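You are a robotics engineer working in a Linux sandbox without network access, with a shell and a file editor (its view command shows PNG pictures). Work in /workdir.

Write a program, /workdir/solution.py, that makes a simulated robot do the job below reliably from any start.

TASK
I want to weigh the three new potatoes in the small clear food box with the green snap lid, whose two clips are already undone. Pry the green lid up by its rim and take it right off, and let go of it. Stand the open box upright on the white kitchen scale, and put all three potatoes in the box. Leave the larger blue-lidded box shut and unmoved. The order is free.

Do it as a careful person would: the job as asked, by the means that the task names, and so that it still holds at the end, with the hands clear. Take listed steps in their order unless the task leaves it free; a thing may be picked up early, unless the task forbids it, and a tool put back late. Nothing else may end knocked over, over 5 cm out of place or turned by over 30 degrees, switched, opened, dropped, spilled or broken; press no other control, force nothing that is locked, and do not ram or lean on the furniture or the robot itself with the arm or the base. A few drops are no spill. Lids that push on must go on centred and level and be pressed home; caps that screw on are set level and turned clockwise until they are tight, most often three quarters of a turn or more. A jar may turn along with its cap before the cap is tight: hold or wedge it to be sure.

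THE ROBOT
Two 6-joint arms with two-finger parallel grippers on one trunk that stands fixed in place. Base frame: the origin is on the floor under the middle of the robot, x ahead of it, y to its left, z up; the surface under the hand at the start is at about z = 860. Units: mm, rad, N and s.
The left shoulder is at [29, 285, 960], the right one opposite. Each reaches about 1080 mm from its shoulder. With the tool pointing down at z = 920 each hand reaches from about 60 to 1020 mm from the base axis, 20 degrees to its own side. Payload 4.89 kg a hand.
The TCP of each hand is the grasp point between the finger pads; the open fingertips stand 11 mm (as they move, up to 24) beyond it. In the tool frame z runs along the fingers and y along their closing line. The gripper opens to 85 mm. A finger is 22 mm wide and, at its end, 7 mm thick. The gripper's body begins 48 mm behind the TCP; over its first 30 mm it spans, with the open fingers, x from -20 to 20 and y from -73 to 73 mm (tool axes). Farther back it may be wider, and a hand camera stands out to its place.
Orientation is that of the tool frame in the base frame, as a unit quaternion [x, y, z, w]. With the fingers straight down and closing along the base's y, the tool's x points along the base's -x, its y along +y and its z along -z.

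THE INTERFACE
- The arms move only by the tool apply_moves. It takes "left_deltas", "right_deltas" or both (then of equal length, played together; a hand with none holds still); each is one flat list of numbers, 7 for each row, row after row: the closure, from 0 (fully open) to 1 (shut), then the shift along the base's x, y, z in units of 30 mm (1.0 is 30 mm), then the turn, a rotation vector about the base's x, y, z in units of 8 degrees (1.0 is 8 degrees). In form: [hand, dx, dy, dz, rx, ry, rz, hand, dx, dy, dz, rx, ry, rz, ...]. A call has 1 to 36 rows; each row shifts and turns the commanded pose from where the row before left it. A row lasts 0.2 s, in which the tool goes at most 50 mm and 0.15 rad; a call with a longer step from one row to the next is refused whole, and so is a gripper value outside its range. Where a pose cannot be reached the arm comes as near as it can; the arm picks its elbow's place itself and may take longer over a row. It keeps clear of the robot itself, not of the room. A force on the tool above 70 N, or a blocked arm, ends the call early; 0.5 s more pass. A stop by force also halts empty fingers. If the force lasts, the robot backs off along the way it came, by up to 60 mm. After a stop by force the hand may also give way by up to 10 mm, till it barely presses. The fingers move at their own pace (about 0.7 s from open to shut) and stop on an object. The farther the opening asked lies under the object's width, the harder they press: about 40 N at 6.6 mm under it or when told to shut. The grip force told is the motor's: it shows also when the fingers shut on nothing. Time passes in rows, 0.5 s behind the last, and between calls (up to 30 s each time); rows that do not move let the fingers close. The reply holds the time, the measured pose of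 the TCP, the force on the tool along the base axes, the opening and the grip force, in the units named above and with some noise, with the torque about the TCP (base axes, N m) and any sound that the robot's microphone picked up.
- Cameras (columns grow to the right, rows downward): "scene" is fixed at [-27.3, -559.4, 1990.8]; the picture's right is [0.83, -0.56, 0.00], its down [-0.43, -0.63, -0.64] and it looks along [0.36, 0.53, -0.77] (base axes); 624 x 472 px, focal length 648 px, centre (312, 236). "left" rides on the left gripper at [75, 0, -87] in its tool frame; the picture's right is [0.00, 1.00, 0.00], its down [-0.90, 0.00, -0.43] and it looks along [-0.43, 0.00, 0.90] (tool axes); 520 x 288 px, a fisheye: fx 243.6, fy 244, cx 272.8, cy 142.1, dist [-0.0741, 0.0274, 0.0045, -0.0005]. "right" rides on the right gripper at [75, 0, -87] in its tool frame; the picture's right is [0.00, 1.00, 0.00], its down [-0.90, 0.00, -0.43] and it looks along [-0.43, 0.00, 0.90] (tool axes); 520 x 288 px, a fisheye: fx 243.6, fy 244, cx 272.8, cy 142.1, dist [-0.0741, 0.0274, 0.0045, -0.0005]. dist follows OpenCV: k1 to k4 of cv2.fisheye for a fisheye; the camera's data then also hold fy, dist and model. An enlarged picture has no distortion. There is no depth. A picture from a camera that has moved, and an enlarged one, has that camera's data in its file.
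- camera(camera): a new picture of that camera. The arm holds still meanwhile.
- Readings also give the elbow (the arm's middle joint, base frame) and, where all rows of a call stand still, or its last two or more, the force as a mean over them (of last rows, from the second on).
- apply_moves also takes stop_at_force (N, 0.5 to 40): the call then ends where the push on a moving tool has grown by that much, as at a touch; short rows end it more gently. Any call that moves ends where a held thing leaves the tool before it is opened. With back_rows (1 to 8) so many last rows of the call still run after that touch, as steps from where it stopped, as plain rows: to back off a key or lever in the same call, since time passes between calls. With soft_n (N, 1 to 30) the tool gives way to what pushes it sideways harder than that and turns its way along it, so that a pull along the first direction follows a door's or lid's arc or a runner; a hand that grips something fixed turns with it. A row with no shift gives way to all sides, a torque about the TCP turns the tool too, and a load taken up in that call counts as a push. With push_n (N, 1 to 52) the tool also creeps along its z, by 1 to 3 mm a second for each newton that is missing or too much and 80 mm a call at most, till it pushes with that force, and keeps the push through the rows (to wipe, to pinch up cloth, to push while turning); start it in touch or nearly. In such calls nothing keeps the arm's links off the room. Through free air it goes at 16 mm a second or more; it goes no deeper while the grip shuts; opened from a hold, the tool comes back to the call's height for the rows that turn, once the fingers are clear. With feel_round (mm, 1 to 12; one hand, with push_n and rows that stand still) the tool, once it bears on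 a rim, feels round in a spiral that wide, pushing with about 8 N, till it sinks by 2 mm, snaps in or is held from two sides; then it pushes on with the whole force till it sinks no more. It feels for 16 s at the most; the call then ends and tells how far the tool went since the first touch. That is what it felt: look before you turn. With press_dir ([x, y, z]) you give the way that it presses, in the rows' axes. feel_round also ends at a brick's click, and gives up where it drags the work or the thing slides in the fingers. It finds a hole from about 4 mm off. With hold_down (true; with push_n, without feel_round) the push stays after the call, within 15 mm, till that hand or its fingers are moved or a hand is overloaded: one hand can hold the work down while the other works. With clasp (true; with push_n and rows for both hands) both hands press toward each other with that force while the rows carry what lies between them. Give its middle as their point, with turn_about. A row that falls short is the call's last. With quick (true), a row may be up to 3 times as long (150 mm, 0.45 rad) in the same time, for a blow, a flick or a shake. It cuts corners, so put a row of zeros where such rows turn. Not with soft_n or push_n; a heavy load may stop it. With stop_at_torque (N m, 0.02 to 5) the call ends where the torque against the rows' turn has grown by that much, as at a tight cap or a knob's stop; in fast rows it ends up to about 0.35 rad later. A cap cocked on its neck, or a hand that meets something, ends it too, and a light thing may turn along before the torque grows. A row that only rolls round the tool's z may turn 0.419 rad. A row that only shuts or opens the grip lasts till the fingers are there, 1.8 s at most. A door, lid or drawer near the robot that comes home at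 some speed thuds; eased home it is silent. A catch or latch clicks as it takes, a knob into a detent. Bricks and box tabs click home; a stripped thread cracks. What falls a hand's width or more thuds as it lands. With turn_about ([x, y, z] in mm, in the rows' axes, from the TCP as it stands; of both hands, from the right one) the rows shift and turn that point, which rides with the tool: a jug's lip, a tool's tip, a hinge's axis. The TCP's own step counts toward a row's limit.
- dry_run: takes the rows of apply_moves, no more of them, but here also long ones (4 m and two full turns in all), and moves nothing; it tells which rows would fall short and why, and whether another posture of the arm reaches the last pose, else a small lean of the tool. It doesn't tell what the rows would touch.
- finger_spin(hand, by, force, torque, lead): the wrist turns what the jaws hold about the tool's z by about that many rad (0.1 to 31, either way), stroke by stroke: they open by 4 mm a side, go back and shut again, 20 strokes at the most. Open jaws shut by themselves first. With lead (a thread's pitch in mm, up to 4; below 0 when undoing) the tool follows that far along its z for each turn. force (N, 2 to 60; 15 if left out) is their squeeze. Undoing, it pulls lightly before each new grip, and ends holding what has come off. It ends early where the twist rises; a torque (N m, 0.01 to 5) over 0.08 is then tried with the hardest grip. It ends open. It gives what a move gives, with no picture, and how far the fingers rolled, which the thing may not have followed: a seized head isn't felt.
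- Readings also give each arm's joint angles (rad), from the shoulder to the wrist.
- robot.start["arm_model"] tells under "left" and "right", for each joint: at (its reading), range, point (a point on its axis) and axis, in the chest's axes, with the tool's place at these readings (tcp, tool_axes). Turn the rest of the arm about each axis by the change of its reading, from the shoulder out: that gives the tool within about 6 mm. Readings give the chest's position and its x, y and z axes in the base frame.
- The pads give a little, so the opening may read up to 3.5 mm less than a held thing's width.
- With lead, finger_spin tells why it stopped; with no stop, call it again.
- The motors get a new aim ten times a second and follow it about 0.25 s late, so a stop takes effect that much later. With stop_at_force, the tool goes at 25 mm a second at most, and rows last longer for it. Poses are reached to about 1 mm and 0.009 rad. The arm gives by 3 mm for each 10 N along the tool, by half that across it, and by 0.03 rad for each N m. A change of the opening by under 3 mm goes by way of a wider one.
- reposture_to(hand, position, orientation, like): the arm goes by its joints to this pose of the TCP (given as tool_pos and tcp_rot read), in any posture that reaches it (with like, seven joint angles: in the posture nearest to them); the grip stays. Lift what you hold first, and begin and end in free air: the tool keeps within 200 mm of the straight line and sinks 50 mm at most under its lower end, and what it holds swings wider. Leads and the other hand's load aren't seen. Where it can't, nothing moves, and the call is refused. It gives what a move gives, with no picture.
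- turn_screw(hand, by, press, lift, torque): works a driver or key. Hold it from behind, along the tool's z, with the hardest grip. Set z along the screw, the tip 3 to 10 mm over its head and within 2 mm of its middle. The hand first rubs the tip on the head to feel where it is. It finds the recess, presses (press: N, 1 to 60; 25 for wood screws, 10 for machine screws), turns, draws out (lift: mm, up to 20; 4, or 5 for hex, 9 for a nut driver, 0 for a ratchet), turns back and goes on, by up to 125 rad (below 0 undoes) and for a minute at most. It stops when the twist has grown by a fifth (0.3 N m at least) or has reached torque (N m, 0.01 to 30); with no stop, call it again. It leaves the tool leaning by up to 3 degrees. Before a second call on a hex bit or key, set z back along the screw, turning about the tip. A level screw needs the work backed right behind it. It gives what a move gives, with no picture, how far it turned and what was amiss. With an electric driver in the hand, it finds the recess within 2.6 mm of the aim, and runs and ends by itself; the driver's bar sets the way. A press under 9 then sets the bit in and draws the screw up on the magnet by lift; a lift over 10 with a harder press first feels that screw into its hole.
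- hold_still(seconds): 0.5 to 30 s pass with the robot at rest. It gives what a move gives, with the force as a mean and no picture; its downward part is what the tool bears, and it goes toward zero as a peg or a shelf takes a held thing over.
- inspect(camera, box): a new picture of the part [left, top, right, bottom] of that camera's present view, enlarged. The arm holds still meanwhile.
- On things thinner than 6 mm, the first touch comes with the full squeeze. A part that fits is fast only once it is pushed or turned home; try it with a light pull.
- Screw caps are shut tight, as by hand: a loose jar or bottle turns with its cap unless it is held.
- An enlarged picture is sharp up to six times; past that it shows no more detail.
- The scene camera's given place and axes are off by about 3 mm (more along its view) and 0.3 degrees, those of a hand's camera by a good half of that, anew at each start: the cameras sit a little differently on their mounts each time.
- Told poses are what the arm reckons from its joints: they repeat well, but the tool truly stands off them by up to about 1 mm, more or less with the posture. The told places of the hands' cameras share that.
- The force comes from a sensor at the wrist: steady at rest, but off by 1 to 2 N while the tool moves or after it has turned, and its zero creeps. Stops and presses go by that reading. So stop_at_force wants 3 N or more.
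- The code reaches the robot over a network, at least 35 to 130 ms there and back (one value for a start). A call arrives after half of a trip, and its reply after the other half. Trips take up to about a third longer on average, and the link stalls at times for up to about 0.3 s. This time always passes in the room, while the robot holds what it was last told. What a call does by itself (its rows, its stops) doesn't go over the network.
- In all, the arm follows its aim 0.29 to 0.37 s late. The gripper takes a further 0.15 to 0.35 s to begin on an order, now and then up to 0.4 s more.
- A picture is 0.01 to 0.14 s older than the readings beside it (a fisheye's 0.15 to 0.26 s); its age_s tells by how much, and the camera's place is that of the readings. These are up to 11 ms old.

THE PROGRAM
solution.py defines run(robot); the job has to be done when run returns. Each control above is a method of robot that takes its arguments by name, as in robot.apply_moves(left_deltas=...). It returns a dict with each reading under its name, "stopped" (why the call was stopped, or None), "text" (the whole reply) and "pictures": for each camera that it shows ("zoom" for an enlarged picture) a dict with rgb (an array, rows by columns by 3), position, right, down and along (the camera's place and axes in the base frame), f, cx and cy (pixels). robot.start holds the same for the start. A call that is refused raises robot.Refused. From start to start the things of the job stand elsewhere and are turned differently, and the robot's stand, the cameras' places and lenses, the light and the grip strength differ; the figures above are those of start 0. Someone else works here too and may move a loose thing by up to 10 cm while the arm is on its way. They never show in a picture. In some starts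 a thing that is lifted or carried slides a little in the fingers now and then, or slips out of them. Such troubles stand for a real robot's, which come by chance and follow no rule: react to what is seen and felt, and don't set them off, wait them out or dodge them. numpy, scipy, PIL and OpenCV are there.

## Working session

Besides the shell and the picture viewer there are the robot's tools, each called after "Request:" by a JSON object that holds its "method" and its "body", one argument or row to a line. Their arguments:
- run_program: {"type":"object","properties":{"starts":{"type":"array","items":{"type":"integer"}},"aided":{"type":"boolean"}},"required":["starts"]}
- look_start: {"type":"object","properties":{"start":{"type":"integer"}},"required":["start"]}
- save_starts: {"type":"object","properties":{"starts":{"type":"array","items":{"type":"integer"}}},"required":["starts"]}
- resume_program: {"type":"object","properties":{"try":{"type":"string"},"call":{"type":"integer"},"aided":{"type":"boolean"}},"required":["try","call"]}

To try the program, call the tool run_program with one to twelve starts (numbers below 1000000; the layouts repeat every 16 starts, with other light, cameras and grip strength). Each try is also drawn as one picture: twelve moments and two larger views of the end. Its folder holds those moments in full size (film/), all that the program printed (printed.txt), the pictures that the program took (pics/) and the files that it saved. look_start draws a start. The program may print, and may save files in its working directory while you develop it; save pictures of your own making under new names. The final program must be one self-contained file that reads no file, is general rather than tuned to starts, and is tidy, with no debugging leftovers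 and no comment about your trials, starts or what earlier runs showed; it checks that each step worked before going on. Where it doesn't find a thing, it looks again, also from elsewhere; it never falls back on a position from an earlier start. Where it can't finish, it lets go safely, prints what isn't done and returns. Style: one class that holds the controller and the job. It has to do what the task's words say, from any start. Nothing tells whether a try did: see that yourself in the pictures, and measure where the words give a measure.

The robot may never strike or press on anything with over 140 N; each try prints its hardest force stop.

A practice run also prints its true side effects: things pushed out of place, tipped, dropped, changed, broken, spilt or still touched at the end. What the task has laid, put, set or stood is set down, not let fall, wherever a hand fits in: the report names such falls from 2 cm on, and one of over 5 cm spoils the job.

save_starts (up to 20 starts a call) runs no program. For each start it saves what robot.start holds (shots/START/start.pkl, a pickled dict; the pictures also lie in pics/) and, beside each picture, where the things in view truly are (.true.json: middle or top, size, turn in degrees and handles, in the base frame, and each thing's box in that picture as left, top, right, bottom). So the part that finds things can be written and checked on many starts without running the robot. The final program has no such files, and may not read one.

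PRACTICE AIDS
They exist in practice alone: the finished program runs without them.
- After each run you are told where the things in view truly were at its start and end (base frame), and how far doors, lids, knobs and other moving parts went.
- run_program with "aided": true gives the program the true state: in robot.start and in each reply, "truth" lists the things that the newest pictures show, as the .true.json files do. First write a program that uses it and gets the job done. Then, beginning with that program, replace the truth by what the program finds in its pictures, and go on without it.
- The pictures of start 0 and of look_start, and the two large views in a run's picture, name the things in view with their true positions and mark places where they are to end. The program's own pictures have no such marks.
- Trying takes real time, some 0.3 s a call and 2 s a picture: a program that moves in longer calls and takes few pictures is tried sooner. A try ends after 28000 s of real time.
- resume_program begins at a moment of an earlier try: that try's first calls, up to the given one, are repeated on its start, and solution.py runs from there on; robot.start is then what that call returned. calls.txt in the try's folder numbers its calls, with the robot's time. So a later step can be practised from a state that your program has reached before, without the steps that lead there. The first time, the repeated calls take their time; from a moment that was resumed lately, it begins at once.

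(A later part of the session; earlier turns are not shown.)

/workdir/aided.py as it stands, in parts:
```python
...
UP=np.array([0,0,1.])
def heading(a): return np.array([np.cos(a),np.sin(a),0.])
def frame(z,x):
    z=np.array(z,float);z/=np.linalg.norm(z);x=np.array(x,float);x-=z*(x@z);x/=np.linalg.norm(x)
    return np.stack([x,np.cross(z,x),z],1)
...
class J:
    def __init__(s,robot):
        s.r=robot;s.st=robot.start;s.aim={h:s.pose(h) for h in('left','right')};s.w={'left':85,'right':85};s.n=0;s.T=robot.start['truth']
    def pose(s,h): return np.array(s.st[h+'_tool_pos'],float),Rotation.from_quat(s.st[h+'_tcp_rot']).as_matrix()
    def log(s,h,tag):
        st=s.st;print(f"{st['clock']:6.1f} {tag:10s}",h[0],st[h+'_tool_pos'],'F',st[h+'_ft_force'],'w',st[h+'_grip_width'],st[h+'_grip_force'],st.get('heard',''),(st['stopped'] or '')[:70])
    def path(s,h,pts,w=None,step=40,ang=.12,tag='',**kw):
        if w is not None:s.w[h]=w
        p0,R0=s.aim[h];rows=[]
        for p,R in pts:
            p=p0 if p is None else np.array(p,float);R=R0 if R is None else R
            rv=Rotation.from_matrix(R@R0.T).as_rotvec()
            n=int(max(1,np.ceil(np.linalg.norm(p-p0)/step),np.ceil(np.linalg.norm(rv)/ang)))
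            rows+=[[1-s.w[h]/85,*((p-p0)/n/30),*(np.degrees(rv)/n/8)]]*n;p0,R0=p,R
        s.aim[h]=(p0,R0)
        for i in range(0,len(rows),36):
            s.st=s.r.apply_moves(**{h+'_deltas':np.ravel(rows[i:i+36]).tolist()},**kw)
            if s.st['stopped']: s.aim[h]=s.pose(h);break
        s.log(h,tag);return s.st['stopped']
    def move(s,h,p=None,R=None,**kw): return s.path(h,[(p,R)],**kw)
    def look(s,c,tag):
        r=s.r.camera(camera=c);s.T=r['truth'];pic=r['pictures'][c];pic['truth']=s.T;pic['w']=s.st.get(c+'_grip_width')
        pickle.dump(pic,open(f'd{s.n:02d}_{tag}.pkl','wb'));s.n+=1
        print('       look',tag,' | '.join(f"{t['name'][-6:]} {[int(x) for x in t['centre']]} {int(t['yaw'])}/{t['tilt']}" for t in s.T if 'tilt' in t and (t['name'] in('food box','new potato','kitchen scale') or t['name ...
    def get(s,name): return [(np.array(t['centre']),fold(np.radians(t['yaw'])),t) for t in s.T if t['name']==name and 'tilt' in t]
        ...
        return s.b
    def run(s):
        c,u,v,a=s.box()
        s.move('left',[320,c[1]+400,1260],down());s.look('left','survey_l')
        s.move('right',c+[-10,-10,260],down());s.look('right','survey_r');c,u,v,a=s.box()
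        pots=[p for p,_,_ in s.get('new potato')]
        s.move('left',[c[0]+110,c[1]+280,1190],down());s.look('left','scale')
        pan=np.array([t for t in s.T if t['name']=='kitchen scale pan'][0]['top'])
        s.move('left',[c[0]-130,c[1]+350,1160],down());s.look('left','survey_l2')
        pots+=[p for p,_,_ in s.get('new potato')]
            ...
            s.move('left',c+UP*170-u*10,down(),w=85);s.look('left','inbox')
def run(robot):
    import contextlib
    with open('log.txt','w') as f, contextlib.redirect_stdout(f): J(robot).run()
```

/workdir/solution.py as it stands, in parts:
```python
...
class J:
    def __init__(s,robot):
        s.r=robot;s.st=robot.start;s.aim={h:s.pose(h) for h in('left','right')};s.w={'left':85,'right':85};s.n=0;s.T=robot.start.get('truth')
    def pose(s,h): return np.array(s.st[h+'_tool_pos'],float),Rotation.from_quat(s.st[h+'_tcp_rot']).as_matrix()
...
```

Request:
{"method": "resume_program", "body": {
  "try": "014_start3",
  "call": 27,
  "aided": true
}}

```text
start 3: the program ran to its end; ended at 164 s after 101 calls; force stops 8, the hardest at 110 N; side effects: potato on the floor; scale was pushed out of place; food box was dropped, not set down; food box was let fall 79 cm into its place; picture: runs/016_start3/film.png
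truly, at the start (base frame, mm): food box middle [500.0, -100.0, 954.0], turned -180.0 degrees; kitchen scale pan top [688.0, 145.0, 878.0], turned -90.0 degrees; new potato middle [348.0, -73.0, 877.0], turned 27.0 degrees; new potato middle [463.0, 189.0, 877.0], turned 57.0 degrees; new potato middle [410.0, 300.0, 876.0], turned -163.0 degrees; green-lidded food box clip middle [402.0, -100.0, 989.0], turned to 100.0 degrees (shut 0.0, open 100.0); lid middle [500.0, -100.0, 983.0], turned -180.0 degrees; sandwich box clip middle [405.0, -100.0, 912.0], turned to 0.0 degrees (shut 0.0, open 100.0); green-lidded food box clip middle [598.0, -100.0, 989.0], turned to 100.0 degrees (shut 0.0, open 100.0); lid middle [500.0, -100.0, 919.0], turned -180.0 degrees; kitchen scale tare button middle [584.0, 90.0, 879.0], slid to -0.0 (shut 0.0, open 2.0); slice of bread middle [680.0, 366.0, 873.0]; bread plate middle [680.0, 365.0, 870.0], turned 180.0 degrees; kitchen scale middle [670.0, 145.0, 869.0], turned -90.0 degrees; sandwich box middle [500.0, -100.0, 890.0], turned -180.0 degrees
truly, at the end (base frame, mm): food box middle [234.0, -157.0, 57.0], turned -80.0 degrees; kitchen scale pan top [737.0, 162.0, 878.0], turned -90.0 degrees; food box top [222.0, -150.0, 34.0], turned -80.0 degrees; new potato middle [561.0, 402.0, 876.0], turned 141.0 degrees; new potato middle [410.0, 300.0, 876.0], turned -163.0 degrees; sandwich box middle [509.0, -55.0, 890.0], turned 166.0 degrees; lid middle [509.0, -55.0, 919.0], turned 166.0 degrees; tea drawer middle [527.0, -120.0, 691.0], slid to 0.0 (shut 0.0, open 420.0); sandwich box clip middle [601.0, -78.0, 912.0], turned to 0.0 degrees (shut 0.0, open 100.0); measuring jug middle [635.0, -295.0, 932.0], turned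 -90.0 degrees; kitchen scale tare button middle [633.0, 107.0, 879.0], slid to -0.0 (shut 0.0, open 2.0); green-lidded food box clip middle [581.0, 218.0, 874.0], turned to 98.5 degrees (shut 0.0, open 100.0); lid middle [543.0, 308.0, 868.0], turned 113.0 degrees; cup drawer middle [514.0, -120.0, 456.0], slid to 0.0 (shut 0.0, open 420.0)
truly, parts that move: green-lidded food box clip turns from 0 (shut) to 100 (open) degrees: 100 at the start, 99.9 to 100 on the way, 99.9 at the end; sandwich box clip turns from 0 (shut) to 100 (open) degrees: 0 at the start, 0 to 0 on the way, 0 at the end; green-lidded food box clip turns from 0 (shut) to 100 (open) degrees: 100 at the start, 99.9 to 100 on the way, 99.9 at the end; kitchen scale tare button slides from 0 (shut) to 2 (open) mm: -0 at the start, -0 to -0 on the way, -0 at the end; sandwich box clip turns from 0 (shut) to 100 (open) degrees: 0 at the start, 0 to 0 on the way, 0 at the end; sandwich box clip turns from 0 (shut) to 100 (open) degrees: 0 at the start, 0 to 0 on the way, 0 at the end; toaster browning dial turns from 0 (shut) to 250 (open) degrees: 100 at the start, 100 to 100 on the way, 100 at the end; toaster lever slides from 0 (shut) to 76 (open) mm: -0 at the start, -0 to -0 on the way, -0 at the end
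```

```bash
cd /workdir; cut -c1-230 runs/016_start3/log.txt | head -80; ls runs/016_start3
```

```text
  42.9 away       l [502.4, 45.2, 1037.1] F [-0.7, 0.0, -0.3] w 17.2 35.2  
       look away od box [501, -100, 954] 180/0 | potato [348, -73, 877] 27/0 | potato [463, 189, 877] 57/0 | potato [410, 300, 876] -163/0 | lid [499, -19, 1037] -179/1 |  scale [670, 145, 869] -90/0
spot (29.9, array([430., 410.]))
  44.0 carry      l [501.7, 46.1, 1036.7] F [0.0, 0.6, -0.7] w 17.2 34.8  
[-0.003, 0.595, 0.0, 1.676, -0.73, -0.038, -3.0]
       look carry_l od box [501, -100, 954] 180/0 | potato [348, -73, 877] 27/0 | potato [463, 189, 877] 57/0 | potato [410, 300, 876] -163/0 | lid [498, -19, 1037] -179/1 |  scale [670, 145, 869] -90/0
  45.8 lowlid     l [500.0, 42.5, 962.3] F [-1.0, 1.2, 0.2] w 0.0 27.6  stopped in row 5 (left hand): the held thing left the tool; the comman
       look low_l od box [501, -100, 954] 180/0 | potato [348, -73, 877] 27/0 | potato [463, 189, 877] 57/0 | potato [410, 300, 876] -163/0 | lid [484, 19, 910] 170/80 |  scale [670, 145, 869] -90/0
  49.4 laylid     l [499.0, 48.8, 961.1] F [0.3, 0.4, -0.3] w 0.0 28.0  
       look lay_l od box [501, -100, 954] 180/0 | potato [348, -73, 877] 27/0 | potato [463, 189, 877] 57/0 | potato [410, 300, 876] -163/0 | lid [485, 22, 909] 170/84 |  scale [670, 145, 869] -90/0
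  51.1            l [499.0, 48.9, 961.1] F [-0.1, 0.4, 0.0] w 26.8 0.1  
  52.5            l [501.6, 52.9, 962.6] F [-0.3, 0.1, 0.0] w 26.8 0.1  
  54.0            l [501.6, 53.3, 1109.6] F [-0.3, 0.5, -0.1] w 26.8 0.0  
  56.0            l [458.2, -97.7, 1177.7] F [-1.1, 1.6, 0.1] w 85.2 0.0  
       look laid od box [501, -101, 954] 180/0 | potato [348, -73, 877] 27/0 | potato [463, 189, 877] 57/0 | potato [410, 300, 876] -163/0 | lid [486, 27, 909] 170/90
  57.5            r [460.1, -100.4, 946.0] F [-0.1, 0.0, 0.2] w 85.2 0.1  
  59.7            r [395.5, -101.2, 946.3] F [-0.3, 0.1, -0.2] w 85.2 0.0  
  62.8 park       r [360.5, -302.0, 1164.1] F [0.1, -0.2, -0.4] w 85.2 0.0  
[-0.407, -0.958, 0.0, 2.264, -0.468, -1.176, -0.079]
  64.0            l [470.9, -133.3, 1168.7] F [-1.8, 2.3, -0.4] w 85.2 0.2  
       look box od box [501, -100, 954] 180/0 | potato [348, -73, 877] 27/0 | potato [463, 189, 877] 57/0 | potato [410, 300, 876] -163/0 | lid [486, 27, 909] 170/90
  66.2            l [460.7, -90.8, 1098.8] F [-2.0, 1.7, -0.4] w 34.8 0.0  
       look box2 od box [501, -100, 954] 180/0 | potato [348, -73, 877] 27/0 | potato [463, 189, 877] 57/0 | potato [410, 300, 876] -163/0 | lid [486, 27, 909] 170/90
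  68.6            l [460.9, -91.1, 1061.3] F [0.2, 0.0, 0.0] w 34.8 0.0  
  70.1 boxgrip    l [460.8, -91.1, 1061.4] F [0.1, 0.3, 0.0] w 0.0 28.0  
  71.5 boxlift    l [460.7, -90.7, 1083.4] F [0.3, -0.2, -0.2] w 0.0 28.5  
       look boxlift od box [501, -100, 954] 180/0 | potato [348, -73, 877] 27/0 | potato [463, 189, 877] 57/0 | potato [410, 300, 876] -163/0 | lid [486, 27, 909] 170/90
  75.0 boxcarry   l [648.4, 153.6, 1084.5] F [-0.2, 0.3, 0.0] w 0.0 27.6  
       look boxcarry od box [501, -100, 954] 180/0 | potato [348, -73, 877] 27/0 | potato [463, 189, 877] 57/0 | potato [410, 300, 876] -163/0 |  scale [670, 145, 869] -90/0 | lid [486, 27, 909] 170/90
  76.5            l [647.9, 153.7, 1031.2] F [0.7, 0.1, 0.4] w 0.0 28.6  
  79.2 boxset     l [648.0, 153.8, 1010.9] F [-0.8, 0.1, -0.2] w 0.0 28.2  
  80.8            l [648.0, 153.8, 1011.0] F [-0.2, 0.1, -0.1] w 30.0 0.0  
  82.0            l [647.9, 154.1, 1083.4] F [-0.1, 0.3, -1.0] w 30.0 0.1  
  83.8            l [642.2, 132.3, 1101.0] F [-0.4, 0.4, -0.8] w 84.8 0.2  
       look onscale od box [501, -100, 954] 180/0 | potato [348, -73, 877] 27/0 | potato [463, 189, 877] 57/0 | potato [410, 300, 876] -163/0 |  scale [670, 145, 869] -90/0 | lid [486, 27, 909] 170/90
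  85.3            l [562.7, 136.7, 1141.8] F [-0.3, -0.1, -0.5] w 84.8 0.1  
       look pots od box [501, -100, 954] 180/0 | potato [348, -73, 877] 27/0 | potato [463, 189, 877] 57/0 | potato [410, 300, 876] -163/0 | lid [486, 27, 909] 170/90 |  scale [670, 145, 869] -90/0
  88.1            l [514.9, -88.4, 953.1] F [-2.2, 1.8, 2.5] w 67.6 1.2  stopped in row 9 (left hand): the force on the tool passed its limit a
       look pot110 od box [497, -120, 954] 178/0 | potato [348, -73, 877] 27/0 | potato [463, 189, 877] 57/0 | potato [410, 300, 876] -163/0 | lid [478, 25, 868] -178/0
  91.1            l [375.2, -75.5, 939.5] F [6.6, -0.2, 26.8] w 70.0 10.0 thud, thud 
       look pot50 od box [378, -115, 954] -171/0 | potato [-541, -840, 19] -109/107 | potato [463, 189, 877] 57/0 | potato [410, 300, 876] -163/0 | lid [478, 25, 868] -178/0
  93.6            l [485.7, 183.4, 938.5] F [-5.3, -10.6, 27.7] w 71.2 9.7  
  94.7 potdown    l [485.8, 183.8, 940.2] F [-0.8, -0.8, 6.8] w 68.8 1.7  stopped in row 1 (left hand): the force on the tool changed by as much
  97.1 potgrip    l [484.2, 184.2, 949.5] F [-5.0, 4.1, 30.8] w 18.4 32.3  
  98.5 potlift    l [469.5, 187.9, 978.1] F [1.3, 0.5, -1.4] w 7.6 34.1  stopped in row 3 (left hand): the held thing left the tool; the comman
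       look lost od box [499, 160, 957] -123/1 | potato [-720, -1239, 17] 136/0 | potato [561, 402, 876] 141/32 | potato [410, 300, 876] -163/0 | lid [543, 308, 868] 113/0 |  scale [719, 162, 869] -90/0
 100.5            l [461.3, 185.3, 1003.7] F [0.6, 0.9, -0.6] w 85.2 0.1  
       look pots od box [490, 160, 956] -126/2 | potato [-720, -1239, 17] 136/0 | potato [561, 402, 876] 141/32 | potato [410, 300, 876] -163/0 | lid [543, 308, 868] 113/0 |  scale [719, 162, 869] -90/0
 102.2            l [386.4, 94.1, 942.7] F [1.1, 2.0, 4.2] w 74.0 1.3  stopped in row 6 (left hand): the force on the tool passed its limit a
       look pot110 od box [464, 97, 955] -142/1 | potato [-720, -1239, 17] 136/0 | potato [561, 402, 876] 141/32 | potato [410, 300, 876] -163/0 | lid [543, 308, 868] 113/0 |  scale [719, 162, 869] -90/0
 103.8            l [355.8, 53.9, 940.3] F [1.4, -0.8, 3.1] w 69.6 0.1  stopped in row 4 (left hand): the force on the tool passed its limit a
       look pot50 od box [425, 53, 973] -145/19 | potato [-720, -1239, 17] 136/0 | potato [561, 402, 876] 141/32 | potato [410, 300, 876] -163/0 | lid [543, 308, 868] 113/0
 107.5            l [192.3, -142.6, 804.0] F [0.0, 1.2, -1.3] w 65.6 0.1  
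 110.3 potdown    l [192.3, -142.5, 854.9] F [-0.1, 0.0, -1.3] w 65.6 0.1  
 112.3 potgrip    l [192.3, -142.5, 854.4] F [-0.1, -0.1, -0.7] w 0.0 26.3  
 113.2 potlift    l [192.3, -142.5, 854.4] F [-0.1, 0.0, -0.9] w 0.0 26.4  
       look potheld od box [217, -181, 853] 114/74 | potato [-720, -1239, 17] 136/0 | potato [561, 402, 876] 141/32 | potato [410, 300, 876] -163/0
 115.8 potcarry   l [274.0, -24.8, 868.9] F [-5.7, 1.0, 1.2] w 0.0 26.1  stopped in row 7 (left hand): the force on the tool passed its limit a
       look lost od box [265, -47, 881] 127/59 | potato [-720, -1239, 17] 136/0 | potato [561, 402, 876] 141/32 | potato [410, 300, 876] -163/0 | lid [543, 308, 868] 113/0
 117.7            l [318.2, 44.3, 988.7] F [0.1, -0.3, -0.7] w 85.2 0.0 thud 
       look pots od box [231, -157, 58] -80/29 | potato [-720, -1239, 17] 136/0 | potato [561, 402, 876] 141/32 | potato [410, 300, 876] -163/0 | lid [543, 308, 868] 113/0
 121.4            l [149.4, -166.3, 827.6] F [0.0, 0.1, 0.0] w 66.4 0.0  
       look pot110 od box [233, -156, 57] -80/31 | potato [-720, -1239, 17] 136/0 | potato [561, 402, 876] 141/32 | potato [410, 300, 876] -163/0
 122.5            l [149.4, -166.2, 827.5] F [0.3, -0.1, -0.2] w 66.4 0.1  
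       look pot50 od box [233, -156, 57] -80/31 | potato [-720, -1239, 17] 136/0 | potato [561, 402, 876] 141/32 | potato [410, 300, 876] -163/0
 123.5            l [149.4, -166.2, 827.5] F [0.0, 0.3, 0.1] w 66.4 0.1  
 124.7 potdown    l [149.7, -166.4, 837.5] F [-0.3, -0.3, -0.2] w 66.4 0.1  
 126.5 potgrip    l [149.7, -166.4, 837.4] F [0.1, -0.3, -0.5] w 0.0 25.8  
 127.4 potlift    l [149.9, -166.0, 848.2] F [-0.2, -0.3, -0.5] w 0.0 26.8  
       look potheld od box [233, -156, 57] -80/31 | potato [-720, -1239, 17] 136/0 | potato [561, 402, 876] 141/32 | potato [410, 300, 876] -163/0
 130.3 potcarry   l [286.1, 12.8, 838.2] F [-6.2, -0.3, 0.1] w 0.0 0.0  stopped in row 10 (left hand): the force on the tool passed its limit 
       look lost od box [233, -156, 57] -80/31 | potato [-720, -1239, 17] 136/0 | potato [561, 402, 876] 141/32 | potato [410, 300, 876] -163/0 | lid [543, 308, 868] 113/0
 132.2            l [331.1, 73.6, 981.7] F [-0.2, -0.3, -0.4] w 84.8 0.2  
       look pots od box [233, -157, 57] -80/31 | potato [-720, -1239, 17] 136/0 | potato [561, 402, 876] 141/32 | potato [410, 300, 876] -163/0 | lid [543, 308, 868] 113/0
 134.7            l [180.2, -115.4, 838.6] F [-0.8, -0.8, -0.3] w 66.0 0.1  stopped in row 9 (left hand): the arm was blocked (arm near the robot'
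       look pot110 od box [233, -157, 57] -80/30 | potato [-720, -1239, 17] 136/0 | potato [561, 402, 876] 141/32 | potato [410, 300, 876] -163/0
 137.0            l [160.0, -141.2, 820.2] F [-0.1, -0.3, -0.1] w 66.0 0.1  
       look pot50 od box [233, -157, 57] -80/30 | potato [-720, -1239, 17] 136/0 | potato [561, 402, 876] 141/32 | potato [410, 300, 876] -163/0
 138.1            l [159.9, -141.2, 820.2] F [-0.1, -0.4, -0.8] w 66.0 0.1  
 141.0 potdown    l [160.1, -141.4, 875.5] F [0.0, 0.4, -0.4] w 66.0 0.1  
calls.txt
d00_away.pkl
d01_carry_l.pkl
d02_low_l.pkl
d03_lay_l.pkl
d04_laid.pkl
d05_box.pkl
d06_box2.pkl
d07_boxlift.pkl
d08_boxcarry.pkl
d09_onscale.pkl
d10_pots.pkl
d11_pot110.pkl
d12_pot50.pkl
d13_lost.pkl
d14_pots.pkl
d15_pot110.pkl
d16_pot50.pkl
d17_potheld.pkl
d18_lost.pkl
d19_pots.pkl
d20_pot110.pkl
d21_pot50.pkl
d22_potheld.pkl
d23_lost.pkl
d24_pots.pkl
d25_pot110.pkl
d26_pot50.pkl
d27_potheld.pkl
d28_lost.pkl
d29_pots.pkl
d30_pot110.pkl
d31_pot50.pkl
d32_potheld.pkl
d33_lost.pkl
film
film.png
log.txt
pics
printed.txt
solution.py
```

View /workdir/runs/016_start3/film.png

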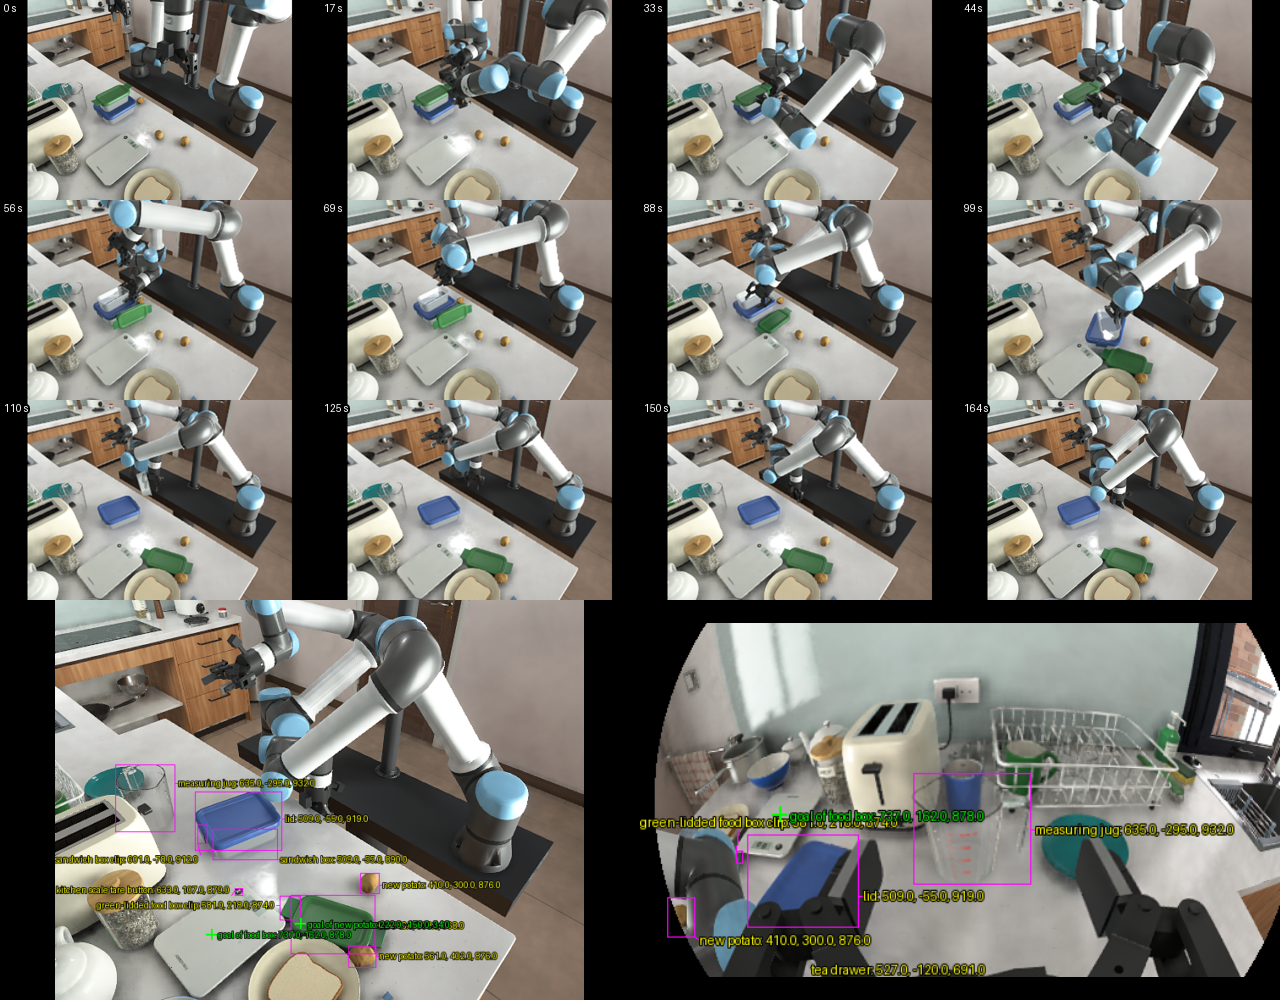

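```bash
cd /workdir; python3 - <<'E'
s=open('aided.py').read()
s=s.replace("""        s.log(h,tag);return s.st['stopped']""","""        s.log(h,tag)
        if np.linalg.norm(s.pose(h)[0]-s.aim[h][0])>9: print(s.st['text']);raise RuntimeError('short')
        return s.st['stopped']""")
s=s.replace("st.get('heard',''),","np.round(st[h+'_joint angles'],2)[4:],'RF',st['right_ft_force'],st.get('heard',''),")
i=s.index("    def run(s):")
open('head.py','w').write(s[:i].replace("robot.start['truth']","robot.start.get('truth')"))
open('foot.py','w').write(s[s.index("def run(robot)"):])
E
cat > e11.py <<'E'
    def run(s):
        c=np.array([500,-100,924.]);u,v,a=heading(0),heading(np.pi/2),0;s.b=(c,u,v,a);s.w={'left':85,'right':0}
        n=heading(np.radians(48))
        def pinch(o,pitch,depth=8):
            R=frame(-n*np.cos(np.radians(pitch))-UP*np.sin(np.radians(pitch)),np.cross(UP,n));return o+R[:,2]*(depth-24)+R[:,1]*8.7*np.sign(R[2,1]),R
        o=c+u*57+v*21+n*28+UP*51
        s.move('left',*pinch(o+n*25+UP*110,30),tag='above');s.look('left','above')
        s.move('left',*pinch(o+n*25+UP*4,10),w=32,step=20);s.look('left','prepinch');s.look('scene','sc')
        assert not s.move('left',*pinch(o,10),step=5,stop_at_force=5);s.move('left',w=0,tag='pinch');s.look('left','pinch')
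        for k in range(1,12):
            s.path('left',[pinch(o+UP*1.5*k,10+k)],step=2,tag='pop')
            if s.st.get('heard'):break
        s.look('right','pop')
        s.path('left',[pinch(o+UP*3.5,-5)],ang=.06);s.look('right','back');s.path('left',[pinch(o+UP*3.5+n*9,-5)],step=3,tag='slide');s.look('right','slid')
        assert not s.path('left',[pinch(o+UP*45+n*10,-5)],step=5,stop_at_force=10,tag='off');s.look('right','off');s.look('left','off_l')
E
cat head.py e11.py foot.py > solution.py
```

```text
(no output)
```

Request:
{"method": "resume_program", "body": {
  "try": "014_start3",
  "call": 16,
  "aided": true
}}

```text
start 3: the program ran to its end; ended at 51 s after 27 calls; force stops 0; side effects: food box is still touched; picture: runs/017_start3/film.png
truly, at the start (base frame, mm): food box middle [500.0, -100.0, 954.0], turned -180.0 degrees; kitchen scale pan top [688.0, 145.0, 878.0], turned -90.0 degrees; new potato middle [348.0, -73.0, 877.0], turned 27.0 degrees; new potato middle [463.0, 189.0, 877.0], turned 57.0 degrees; new potato middle [410.0, 300.0, 876.0], turned -163.0 degrees; green-lidded food box clip middle [402.0, -100.0, 989.0], turned to 100.0 degrees (shut 0.0, open 100.0); lid middle [500.0, -100.0, 983.0], turned -180.0 degrees; sandwich box clip middle [405.0, -100.0, 912.0], turned to 0.0 degrees (shut 0.0, open 100.0); green-lidded food box clip middle [598.0, -100.0, 989.0], turned to 100.0 degrees (shut 0.0, open 100.0); lid middle [500.0, -100.0, 919.0], turned -180.0 degrees; kitchen scale tare button middle [584.0, 90.0, 879.0], slid to -0.0 (shut 0.0, open 2.0); slice of bread middle [680.0, 366.0, 873.0]; bread plate middle [680.0, 365.0, 870.0], turned 180.0 degrees; kitchen scale middle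 [670.0, 145.0, 869.0], turned -90.0 degrees; sandwich box middle [500.0, -100.0, 890.0], turned -180.0 degrees
truly, at the end (base frame, mm): food box middle [500.0, -101.0, 954.0], turned 180.0 degrees; kitchen scale pan top [688.0, 145.0, 878.0], turned -90.0 degrees; new potato middle [348.0, -73.0, 877.0], turned 27.0 degrees; food box top [500.0, -101.0, 928.0], turned 180.0 degrees; new potato middle [463.0, 189.0, 877.0], turned 57.0 degrees; new potato middle [410.0, 300.0, 876.0], turned -163.0 degrees; lid middle [500.0, -100.0, 919.0], turned -180.0 degrees; lid middle [500.0, -101.0, 983.0], turned 180.0 degrees; green-lidded food box clip middle [402.0, -101.0, 989.0], turned to 99.8 degrees (shut 0.0, open 100.0); green-lidded food box clip middle [598.0, -101.0, 989.0], turned to 99.8 degrees (shut 0.0, open 100.0); sandwich box middle [500.0, -100.0, 890.0], turned -180.0 degrees; sandwich box clip middle [595.0, -100.0, 912.0], turned to 0.0 degrees (shut 0.0, open 100.0); kitchen scale tare button middle [584.0, 90.0, 879.0], slid to -0.0 (shut 0.0, open 2.0); toaster lever middle [811.0, -130.0, 986.0], slid to -0.0 (shut 0.0, open 76.0); rice jar lid middle [835.0, 25.0, 1002.0], turned 180.0 degrees; kitchen scale middle [670.0, 145.0, 869.0], turned -90.0 degrees
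truly, parts that move: green-lidded food box clip turns from 0 (shut) to 100 (open) degrees: 100 at the start, 99.9 to 100 on the way, 99.9 at the end; sandwich box clip turns from 0 (shut) to 100 (open) degrees: 0 at the start, 0 to 0 on the way, 0 at the end; green-lidded food box clip turns from 0 (shut) to 100 (open) degrees: 100 at the start, 99.9 to 100 on the way, 99.9 at the end; kitchen scale tare button slides from 0 (shut) to 2 (open) mm: -0 at the start, -0 to -0 on the way, -0 at the end; sandwich box clip turns from 0 (shut) to 100 (open) degrees: 0 at the start, 0 to 0 on the way, 0 at the end; sandwich box clip turns from 0 (shut) to 100 (open) degrees: 0 at the start, 0 to 0 on the way, 0 at the end; toaster browning dial turns from 0 (shut) to 250 (open) degrees: 100 at the start, 100 to 100 on the way, 100 at the end; toaster lever slides from 0 (shut) to 76 (open) mm: -0 at the start, -0 to -0 on the way, -0 at the end
```

```bash
cd /workdir; sed 's/potato \[[^|]*| //g' runs/017_start3/log.txt | cut -c1-230; ls runs/017_start3/pics runs/017_start3/film
```

```text
  26.4 above      l [598.7, -32.9, 1100.5] F [3.0, -1.8, 0.5] w 85.2 0.1 [ 0.9   0.72 -0.83] RF [0.4, -0.3, 0.2]  
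       look above od box [501, -101, 954] -180/0 | lid [501, -101, 983] -180/0
  28.4            l [601.9, -29.3, 990.7] F [4.3, -2.4, 0.6] w 31.6 0.1 [ 0.6   0.57 -1.29] RF [-0.7, -0.5, 0.2]  
       look prepinch od box [500, -100, 954] -180/0 | lid [500, -100, 983] -180/0
       look sc od box [500, -100, 954] -180/0 | lid [500, -100, 983] -180/0 |  scale [670, 145, 869] -90/0
  30.7            l [584.7, -48.0, 986.3] F [0.0, 0.3, -0.6] w 31.6 0.1 [ 0.65  0.54 -1.27] RF [-0.5, -0.1, 0.0]  
  32.4 pinch      l [585.4, -47.0, 986.0] F [0.3, 0.0, 0.0] w 0.0 28.3 [ 0.63  0.55 -1.28] RF [-1.0, -0.7, -0.1]  stopped in row 1 (left hand): the held thing left the tool; the comman
       look pinch od box [500, -101, 954] 180/0 | lid [500, -101, 983] 180/0 |  scale [670, 145, 869] -90/0
  33.7 pop        l [584.9, -47.5, 987.8] F [0.8, 1.0, -1.0] w 0.0 28.3 [ 0.67  0.55 -1.25] RF [-1.3, -0.8, 0.3]  
  34.7 pop        l [585.3, -47.6, 989.9] F [1.6, 0.6, -0.2] w 0.0 28.3 [ 0.7   0.55 -1.22] RF [-1.6, -0.4, 0.4]  
  35.6 pop        l [585.0, -47.6, 991.0] F [0.6, 0.9, -0.9] w 0.0 28.0 [ 0.73  0.56 -1.19] RF [-0.8, -0.9, 0.0]  
  36.6 pop        l [585.1, -48.4, 993.1] F [0.6, 2.2, -1.0] w 0.0 28.0 [ 0.76  0.56 -1.16] RF [-0.8, -2.7, 0.2]  
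  37.6 pop        l [585.1, -48.3, 995.6] F [1.5, 1.7, 1.0] w 0.0 28.5 [ 0.79  0.56 -1.13] RF [-1.7, -1.2, -0.1]  
  38.5 pop        l [584.8, -48.5, 996.1] F [1.8, 1.5, 1.9] w 0.0 28.5 [ 0.82  0.57 -1.11] RF [-2.5, -0.9, -0.1]  
  39.5 pop        l [584.6, -49.0, 997.9] F [1.5, 1.5, -1.9] w 0.0 28.5 [ 0.84  0.58 -1.08] RF [-2.4, -1.1, 0.0]  
  40.5 pop        l [584.7, -49.0, 999.7] F [-0.2, 0.4, -1.0] w 0.0 28.3 [ 0.87  0.58 -1.06] RF [-0.3, 0.1, 0.0]  
  41.5 pop        l [584.3, -49.4, 1001.5] F [-0.1, 0.2, -0.5] w 0.0 27.5 [ 0.9   0.59 -1.03] RF [-0.4, -0.8, 0.0]  
  42.4 pop        l [584.0, -49.4, 1002.8] F [-0.4, 0.5, -0.7] w 0.0 27.9 [ 0.93  0.6  -1.01] RF [-0.1, -0.1, 0.0]  
  43.4 pop        l [583.4, -50.2, 1005.2] F [-0.3, 0.5, -0.7] w 0.0 28.0 [ 0.95  0.61 -0.99] RF [0.1, -0.1, -0.2]  
       look pop od box [500, -101, 954] 180/0 | lid [500, -101, 983] 180/0 |  scale [670, 145, 869] -90/0
  45.9            l [586.9, -46.4, 985.8] F [0.7, -0.4, 0.3] w 0.0 28.3 [ 0.09  0.52 -1.73] RF [-0.2, -0.4, -0.4]  
       look back od box [500, -101, 954] 180/0 | lid [500, -101, 983] 180/0 |  scale [670, 145, 869] -90/0
  47.6 slide      l [592.6, -39.6, 985.8] F [0.4, -0.4, -0.2] w 0.0 27.9 [ 0.08  0.54 -1.72] RF [0.1, -0.2, -0.3]  
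       look slid od box [500, -101, 954] 180/0 | lid [500, -101, 983] 180/0 |  scale [670, 145, 869] -90/0
  50.3 off        l [594.0, -38.4, 1027.2] F [0.4, 0.1, -0.4] w 0.0 28.2 [ 0.    0.54 -1.72] RF [0.0, -0.5, -0.2]  
       look off od box [500, -101, 954] 180/0 | lid [500, -101, 983] 180/0
       look off_l od box [500, -101, 954] 180/0 | lid [500, -101, 983] 180/0 |  scale [670, 145, 869] -90/0
runs/017_start3/film:
00_0s.png
01_6s.png
02_17s.png
03_17s.png
04_22s.png
05_28s.png
06_29s.png
07_34s.png
08_40s.png
09_40s.png
10_46s.png
11_51s.png

runs/017_start3/pics:
022_left.json
022_left.png
025_left.json
025_left.png
026_scene.json
026_scene.png
029_left.json
029_left.png
043_right.json
043_right.png
046_right.json
046_right.png
048_right.json
048_right.png
050_right.json
050_right.png
051_left.json
051_left.png
```

View /workdir/runs/017_start3/film.png

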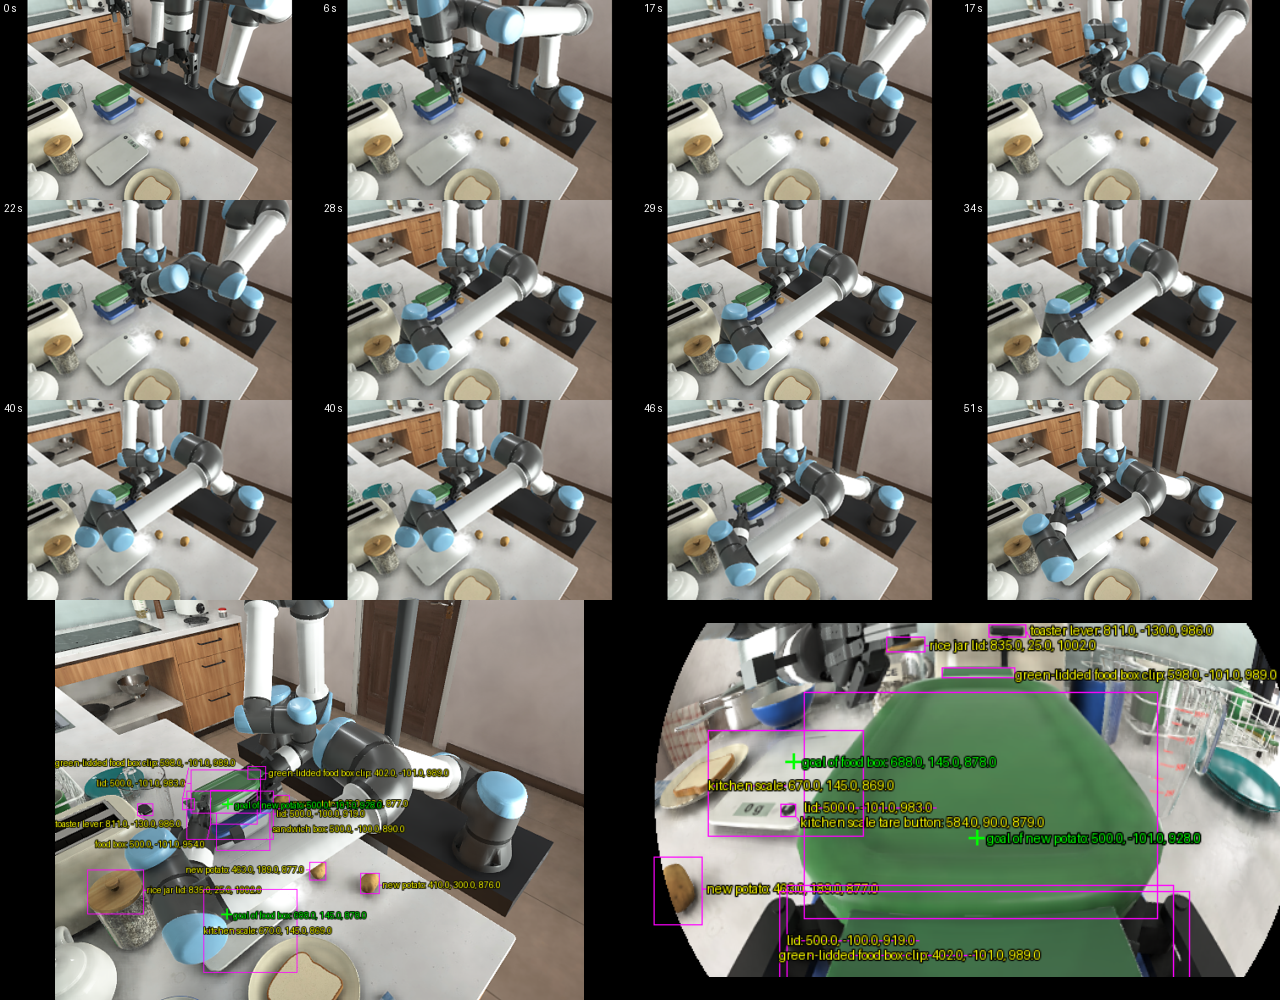

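```bash
cd /workdir; cat runs/017_start3/calls.txt | head -30; python3 - <<'E'
s=open('e11.py').read()
s=s.replace("""        assert not s.move('left',*pinch(o,10),step=5,stop_at_force=5);s.move""","""        for k in range(0,16,2):
            s.move('left',*pinch(o-n*k,10),step=5,tag=f'in{k}')
            if np.linalg.norm(s.st['right_ft_force'])>2.2:break
        o=o-n*(k-3.5);s.move('left',*pinch(o,10));s.look('left','in');s.look('right','in')
        s.move""").replace("for k in range(1,12):","assert s.st['left_grip_width']>10\n        for k in range(1,12):")
open('e11.py','w').write(s)
E
cat head.py e11.py foot.py > solution.py
```

```text
1 1.7 s apply_moves
2 1.9 s camera
3 3.6 s apply_moves
4 3.7 s camera
5 6.3 s apply_moves
6 6.4 s camera
7 8.6 s apply_moves
8 8.7 s camera
9 11.1 s apply_moves
10 11.2 s camera
11 16.6 s reposture_to
12 16.8 s camera
13 18.5 s apply_moves
14 18.6 s camera
15 22.0 s apply_moves
16 24.0 s apply_moves
17 26.4 s apply_moves
18 26.5 s camera
19 28.4 s apply_moves
20 28.6 s camera
21 28.7 s camera
22 30.7 s apply_moves
23 32.4 s apply_moves
24 32.5 s camera
25 33.7 s apply_moves
26 34.7 s apply_moves
27 35.6 s apply_moves
28 36.6 s apply_moves
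29 37.6 s apply_moves
30 38.5 s apply_moves
```

Request:
{"method": "resume_program", "body": {
  "try": "014_start3",
  "call": 16,
  "aided": true
}}

```text
start 3: the program ran to its end; ended at 56 s after 35 calls; force stops 0; side effects: food box is still touched; food box/cap is still touched; picture: runs/018_start3/film.png
truly, at the start (base frame, mm): food box middle [500.0, -100.0, 954.0], turned -180.0 degrees; kitchen scale pan top [688.0, 145.0, 878.0], turned -90.0 degrees; new potato middle [348.0, -73.0, 877.0], turned 27.0 degrees; new potato middle [463.0, 189.0, 877.0], turned 57.0 degrees; new potato middle [410.0, 300.0, 876.0], turned -163.0 degrees; green-lidded food box clip middle [402.0, -100.0, 989.0], turned to 100.0 degrees (shut 0.0, open 100.0); lid middle [500.0, -100.0, 983.0], turned -180.0 degrees; sandwich box clip middle [405.0, -100.0, 912.0], turned to 0.0 degrees (shut 0.0, open 100.0); green-lidded food box clip middle [598.0, -100.0, 989.0], turned to 100.0 degrees (shut 0.0, open 100.0); lid middle [500.0, -100.0, 919.0], turned -180.0 degrees; kitchen scale tare button middle [584.0, 90.0, 879.0], slid to -0.0 (shut 0.0, open 2.0); slice of bread middle [680.0, 366.0, 873.0]; bread plate middle [680.0, 365.0, 870.0], turned 180.0 degrees; kitchen scale middle [670.0, 145.0, 869.0], turned -90.0 degrees; sandwich box middle [500.0, -100.0, 890.0], turned -180.0 degrees
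truly, at the end (base frame, mm): food box middle [501.0, -100.0, 957.0], turned 180.0 degrees; kitchen scale pan top [688.0, 145.0, 878.0], turned -90.0 degrees; new potato middle [348.0, -73.0, 877.0], turned 27.0 degrees; food box top [502.0, -100.0, 931.0], turned 180.0 degrees; new potato middle [463.0, 189.0, 877.0], turned 57.0 degrees; new potato middle [410.0, 300.0, 876.0], turned -163.0 degrees; lid middle [500.0, -100.0, 919.0], turned 180.0 degrees; green-lidded food box clip middle [604.0, -93.0, 1034.0], turned to 99.8 degrees (shut 0.0, open 100.0); sandwich box middle [500.0, -100.0, 890.0], turned 180.0 degrees; lid middle [506.0, -93.0, 1038.0], turned 179.0 degrees; green-lidded food box clip middle [410.0, -91.0, 1053.0], turned to 99.8 degrees (shut 0.0, open 100.0); sandwich box clip middle [595.0, -100.0, 912.0], turned to 0.0 degrees (shut 0.0, open 100.0); kitchen scale tare button middle [584.0, 90.0, 879.0], slid to -0.0 (shut 0.0, open 2.0); toaster browning dial middle [702.0, -160.0, 898.0], turned to 100.0 degrees (shut 0.0, open 250.0); toaster lever middle [811.0, -130.0, 986.0], slid to -0.0 (shut 0.0, open 76.0); measuring jug middle [635.0, -295.0, 932.0], turned -90.0 degrees
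truly, parts that move: green-lidded food box clip turns from 0 (shut) to 100 (open) degrees: 100 at the start, 99.9 to 100 on the way, 99.9 at the end; sandwich box clip turns from 0 (shut) to 100 (open) degrees: 0 at the start, 0 to 0 on the way, 0 at the end; green-lidded food box clip turns from 0 (shut) to 100 (open) degrees: 100 at the start, 99.9 to 100 on the way, 99.9 at the end; kitchen scale tare button slides from 0 (shut) to 2 (open) mm: -0 at the start, -0 to -0 on the way, -0 at the end; toaster browning dial turns from 0 (shut) to 250 (open) degrees: 100 at the start, 100 to 100 on the way, 100 at the end; green-lidded food box clip turns from 0 (shut) to 100 (open) degrees: 100 at the start, 100 to 100 on the way, 100 at the end; green-lidded food box clip turns from 0 (shut) to 100 (open) degrees: 100 at the start, 100 to 100 on the way, 100 at the end; toaster lever slides from 0 (shut) to 76 (open) mm: -0 at the start, -0 to -0 on the way, -0 at the end
```

```bash
cd /workdir; sed 's/potato \[[^|]*| //g' runs/018_start3/log.txt | cut -c1-230; ls runs/018_start3/pics
```

```text
  26.4 above      l [598.7, -32.9, 1100.5] F [3.0, -1.8, 0.5] w 85.2 0.1 [ 0.9   0.72 -0.83] RF [0.4, -0.3, 0.2]  
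       look above od box [501, -101, 954] -180/0 | lid [501, -101, 983] -180/0
  28.4            l [601.9, -29.3, 990.7] F [4.3, -2.4, 0.6] w 31.6 0.1 [ 0.6   0.57 -1.29] RF [-0.7, -0.5, 0.2]  
       look prepinch od box [500, -100, 954] -180/0 | lid [500, -100, 983] -180/0 |  scale [670, 145, 869] -90/0
       look sc od box [500, -100, 954] -180/0 | lid [500, -100, 983] -180/0 |  scale [670, 145, 869] -90/0
  30.7 in0        l [584.7, -48.0, 986.3] F [4.2, -2.5, 0.0] w 31.6 0.1 [ 0.65  0.54 -1.27] RF [-0.5, -0.1, 0.0]  
  31.6 in2        l [583.5, -49.3, 986.4] F [4.1, -2.6, 0.3] w 31.6 0.1 [ 0.65  0.54 -1.27] RF [-0.4, -0.2, 0.3]  
  32.6 in4        l [582.2, -50.7, 986.3] F [4.4, -2.5, 0.5] w 31.6 0.1 [ 0.65  0.54 -1.26] RF [-0.2, 0.2, -0.5]  
  33.6 in6        l [580.6, -52.2, 986.3] F [4.5, -2.7, -0.2] w 31.6 0.0 [ 0.66  0.54 -1.26] RF [-0.4, 0.0, -0.2]  
  34.5 in8        l [579.2, -53.5, 986.1] F [4.7, -2.6, 0.5] w 31.6 0.1 [ 0.66  0.53 -1.26] RF [-0.4, 0.1, 0.2]  
  35.5 in10       l [578.6, -55.1, 986.3] F [4.2, -2.3, 0.5] w 31.6 0.0 [ 0.66  0.53 -1.26] RF [-0.6, -0.6, 0.0]  
  36.5 in12       l [577.3, -56.2, 986.2] F [5.6, -1.6, 0.1] w 32.0 0.4 [ 0.67  0.53 -1.26] RF [-1.2, -1.5, -0.1]  
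  37.5 in14       l [576.7, -57.0, 986.4] F [7.7, -0.3, 0.5] w 32.0 0.7 [ 0.67  0.53 -1.25] RF [-2.8, -2.6, -0.3]  
  38.4            l [578.1, -55.6, 986.3] F [4.0, -2.9, 0.5] w 31.6 0.0 [ 0.66  0.53 -1.26] RF [-0.1, -0.2, 0.0]  
       look in od box [501, -100, 954] -180/0 | lid [501, -100, 983] -180/0 |  scale [670, 145, 869] -90/0
       look in od box [501, -100, 954] -180/0 | lid [501, -100, 983] -180/0 |  scale [670, 145, 869] -90/0
  40.2 pinch      l [579.1, -54.6, 986.9] F [6.4, -1.0, 1.5] w 18.0 34.4 [ 0.66  0.53 -1.26] RF [-2.4, -2.5, -0.1]  
       look pinch od box [500, -101, 954] 180/0 | lid [500, -101, 983] 180/0
  41.3 pop        l [579.0, -55.0, 987.4] F [6.6, -1.1, 0.7] w 18.0 34.8 [ 0.66  0.54 -1.25] RF [-2.9, -2.7, -0.1]  
  42.3 pop        l [578.7, -55.1, 989.5] F [6.4, -1.2, -0.1] w 18.0 34.4 [ 0.69  0.54 -1.24] RF [-3.1, -2.2, -0.1]  
  43.3 pop        l [578.8, -55.3, 990.4] F [7.4, -1.6, -1.6] w 18.0 34.6 [ 0.71  0.54 -1.21] RF [-3.9, -1.5, 1.3]  
  44.3 pop        l [578.2, -55.5, 992.5] F [7.8, -1.1, -1.5] w 18.0 34.9 [ 0.76  0.55 -1.18] RF [-3.3, -1.4, 2.0]  
  45.2 pop        l [578.3, -55.8, 994.2] F [6.5, -1.8, -2.6] w 18.0 35.1 [ 0.78  0.55 -1.16] RF [-2.9, -0.8, 2.0]  
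  46.2 pop        l [577.9, -56.0, 995.5] F [6.6, -1.1, -3.2] w 18.0 34.4 [ 0.81  0.56 -1.13] RF [-2.3, -1.0, 3.5]  
  47.2 pop        l [577.7, -56.6, 997.5] F [6.7, -1.1, -4.2] w 18.4 34.6 [ 0.85  0.56 -1.1 ] RF [-2.7, -2.1, 4.6]  
  48.1 pop        l [577.5, -57.0, 998.8] F [6.7, -1.2, -3.5] w 18.4 34.9 [ 0.88  0.56 -1.07] RF [-2.6, -1.6, 4.3]  
  49.1 pop        l [577.2, -56.6, 1001.4] F [6.3, -0.3, -1.2] w 18.4 35.1 [ 0.91  0.58 -1.03] RF [-3.2, -1.7, 3.5] pop 
       look pop od box [500, -101, 958] 180/3 | lid [498, -102, 989] 180/5
  51.4            l [580.4, -52.6, 986.7] F [8.9, -0.6, 2.8] w 17.2 34.7 [ 0.1   0.52 -1.72] RF [-4.5, -3.2, 4.4]  
       look back od box [500, -101, 957] 180/2 | lid [500, -99, 998] 179/9 |  scale [670, 145, 869] -90/0
  53.1 slide      l [585.7, -46.9, 985.3] F [5.0, -3.9, 1.7] w 17.2 34.5 [ 0.09  0.52 -1.73] RF [-2.2, -0.5, 3.2]  
       look slid od box [501, -100, 957] 180/2 | lid [505, -94, 997] 179/9 |  scale [670, 145, 869] -90/0
  55.8 off        l [587.0, -46.1, 1026.8] F [0.6, 0.4, -0.3] w 17.2 34.9 [ 0.02  0.53 -1.72] RF [-0.7, 0.3, 3.9]  
       look off od box [501, -100, 957] 180/2 | lid [506, -93, 1039] 179/9
       look off_l od box [501, -100, 957] 180/2 | lid [506, -93, 1038] 179/9
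023_left.json
023_left.png
026_left.json
026_left.png
027_scene.json
027_scene.png
038_left.json
038_left.png
039_right.json
039_right.png
042_left.json
042_left.png
053_right.json
053_right.png
056_right.json
056_right.png
058_right.json
058_right.png
060_right.json
060_right.png
061_left.json
061_left.png
```

```bash
cd /workdir; python3 - <<'E'
import pickle,json,glob,numpy as np
for i in range(16):
    T={}
    for f in glob.glob(f'shots/{i}/pics/*.true.json'):
        d=json.load(open(f));d=d if isinstance(d,list) else d.get('things',d)
        for t in d:
            if 'centre' in t:T[(t['name'],tuple(t['centre']))]=t
    B=[np.array(k[1]) for k in T if k[0]=='sandwich box'][0]
    st=pickle.load(open(f'shots/{i}/start.pkl','rb'))
    print(i,B[:2],[(tuple((np.array(k[1])-B)[:2].astype(int).tolist()),int(t['yaw'])%180) for k,t in T.items() if k[0]=='new potato'],st['left_tool_pos'],st['right_tool_pos'],st['chest position'],st['chest axes'][0])
print(st['arm_model']['left']);print(st.keys())
E
nproc
```

```text
0 [ 500. -100.] [((1, 210), 115), ((-24, 507), 112), ((-164, 201), 123)] [430.4, 198.7, 1236.5] [526.0, -193.7, 1199.3] [-0.3, 0.1, 960.0] [1.0, -0.0004, 0.0]
1 [ 402. -200.] [((-150, 100), 162), ((-108, 427), 71), ((-110, 197), 21)] [385.1, 47.7, 1281.4] [439.4, -347.7, 1255.6] [0.1, 0.0, 959.7] [1.0, -0.0004, 0.0]
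2 [ 450. -200.] [((-175, 283), 29), ((-176, 426), 135), ((-20, 356), 29)] [362.6, 137.7, 1296.7] [505.7, -241.4, 1202.1] [-0.0, 0.0, 959.9] [1.0, -0.0004, 0.0]
3 [ 500. -100.] [((-152, 27), 27), ((-37, 289), 57), ((-90, 400), 17)] [483.4, 283.7, 1251.6] [348.0, -170.6, 1297.7] [0.1, 0.1, 960.0] [1.0, 0.0, 0.0]
4 [ 500. -100.] [((-142, 32), 57), ((-64, 356), 95), ((-168, 352), 34)] [503.0, 245.0, 1211.8] [374.7, -101.5, 1301.5] [0.0, 0.2, 960.1] [1.0, -0.0004, 0.0]
5 [ 400. -150.] [((8, 400), 40), ((-87, 419), 46), ((-101, 281), 22)] [426.3, 207.7, 1239.2] [371.5, -113.0, 1251.5] [-0.1, -0.1, 960.0] [1.0, 0.0, 0.0]
6 [ 500. -150.] [((-11, 311), 156), ((-67, 527), 67), ((-171, 271), 146)] [553.6, 269.5, 1203.7] [441.7, -172.0, 1251.4] [0.1, 0.1, 960.0] [1.0, -0.0004, 0.0]
7 [ 500. -100.] [((-77, 262), 37), ((10, 422), 8), ((-176, 300), 165)] [432.9, 193.9, 1253.5] [378.9, -84.5, 1296.0] [0.1, -0.2, 959.8] [1.0, -0.0004, 0.0]
2Traceback (most recent call last):
  File "<stdin>", line 8, in <module>
IndexError: list index out of range
```

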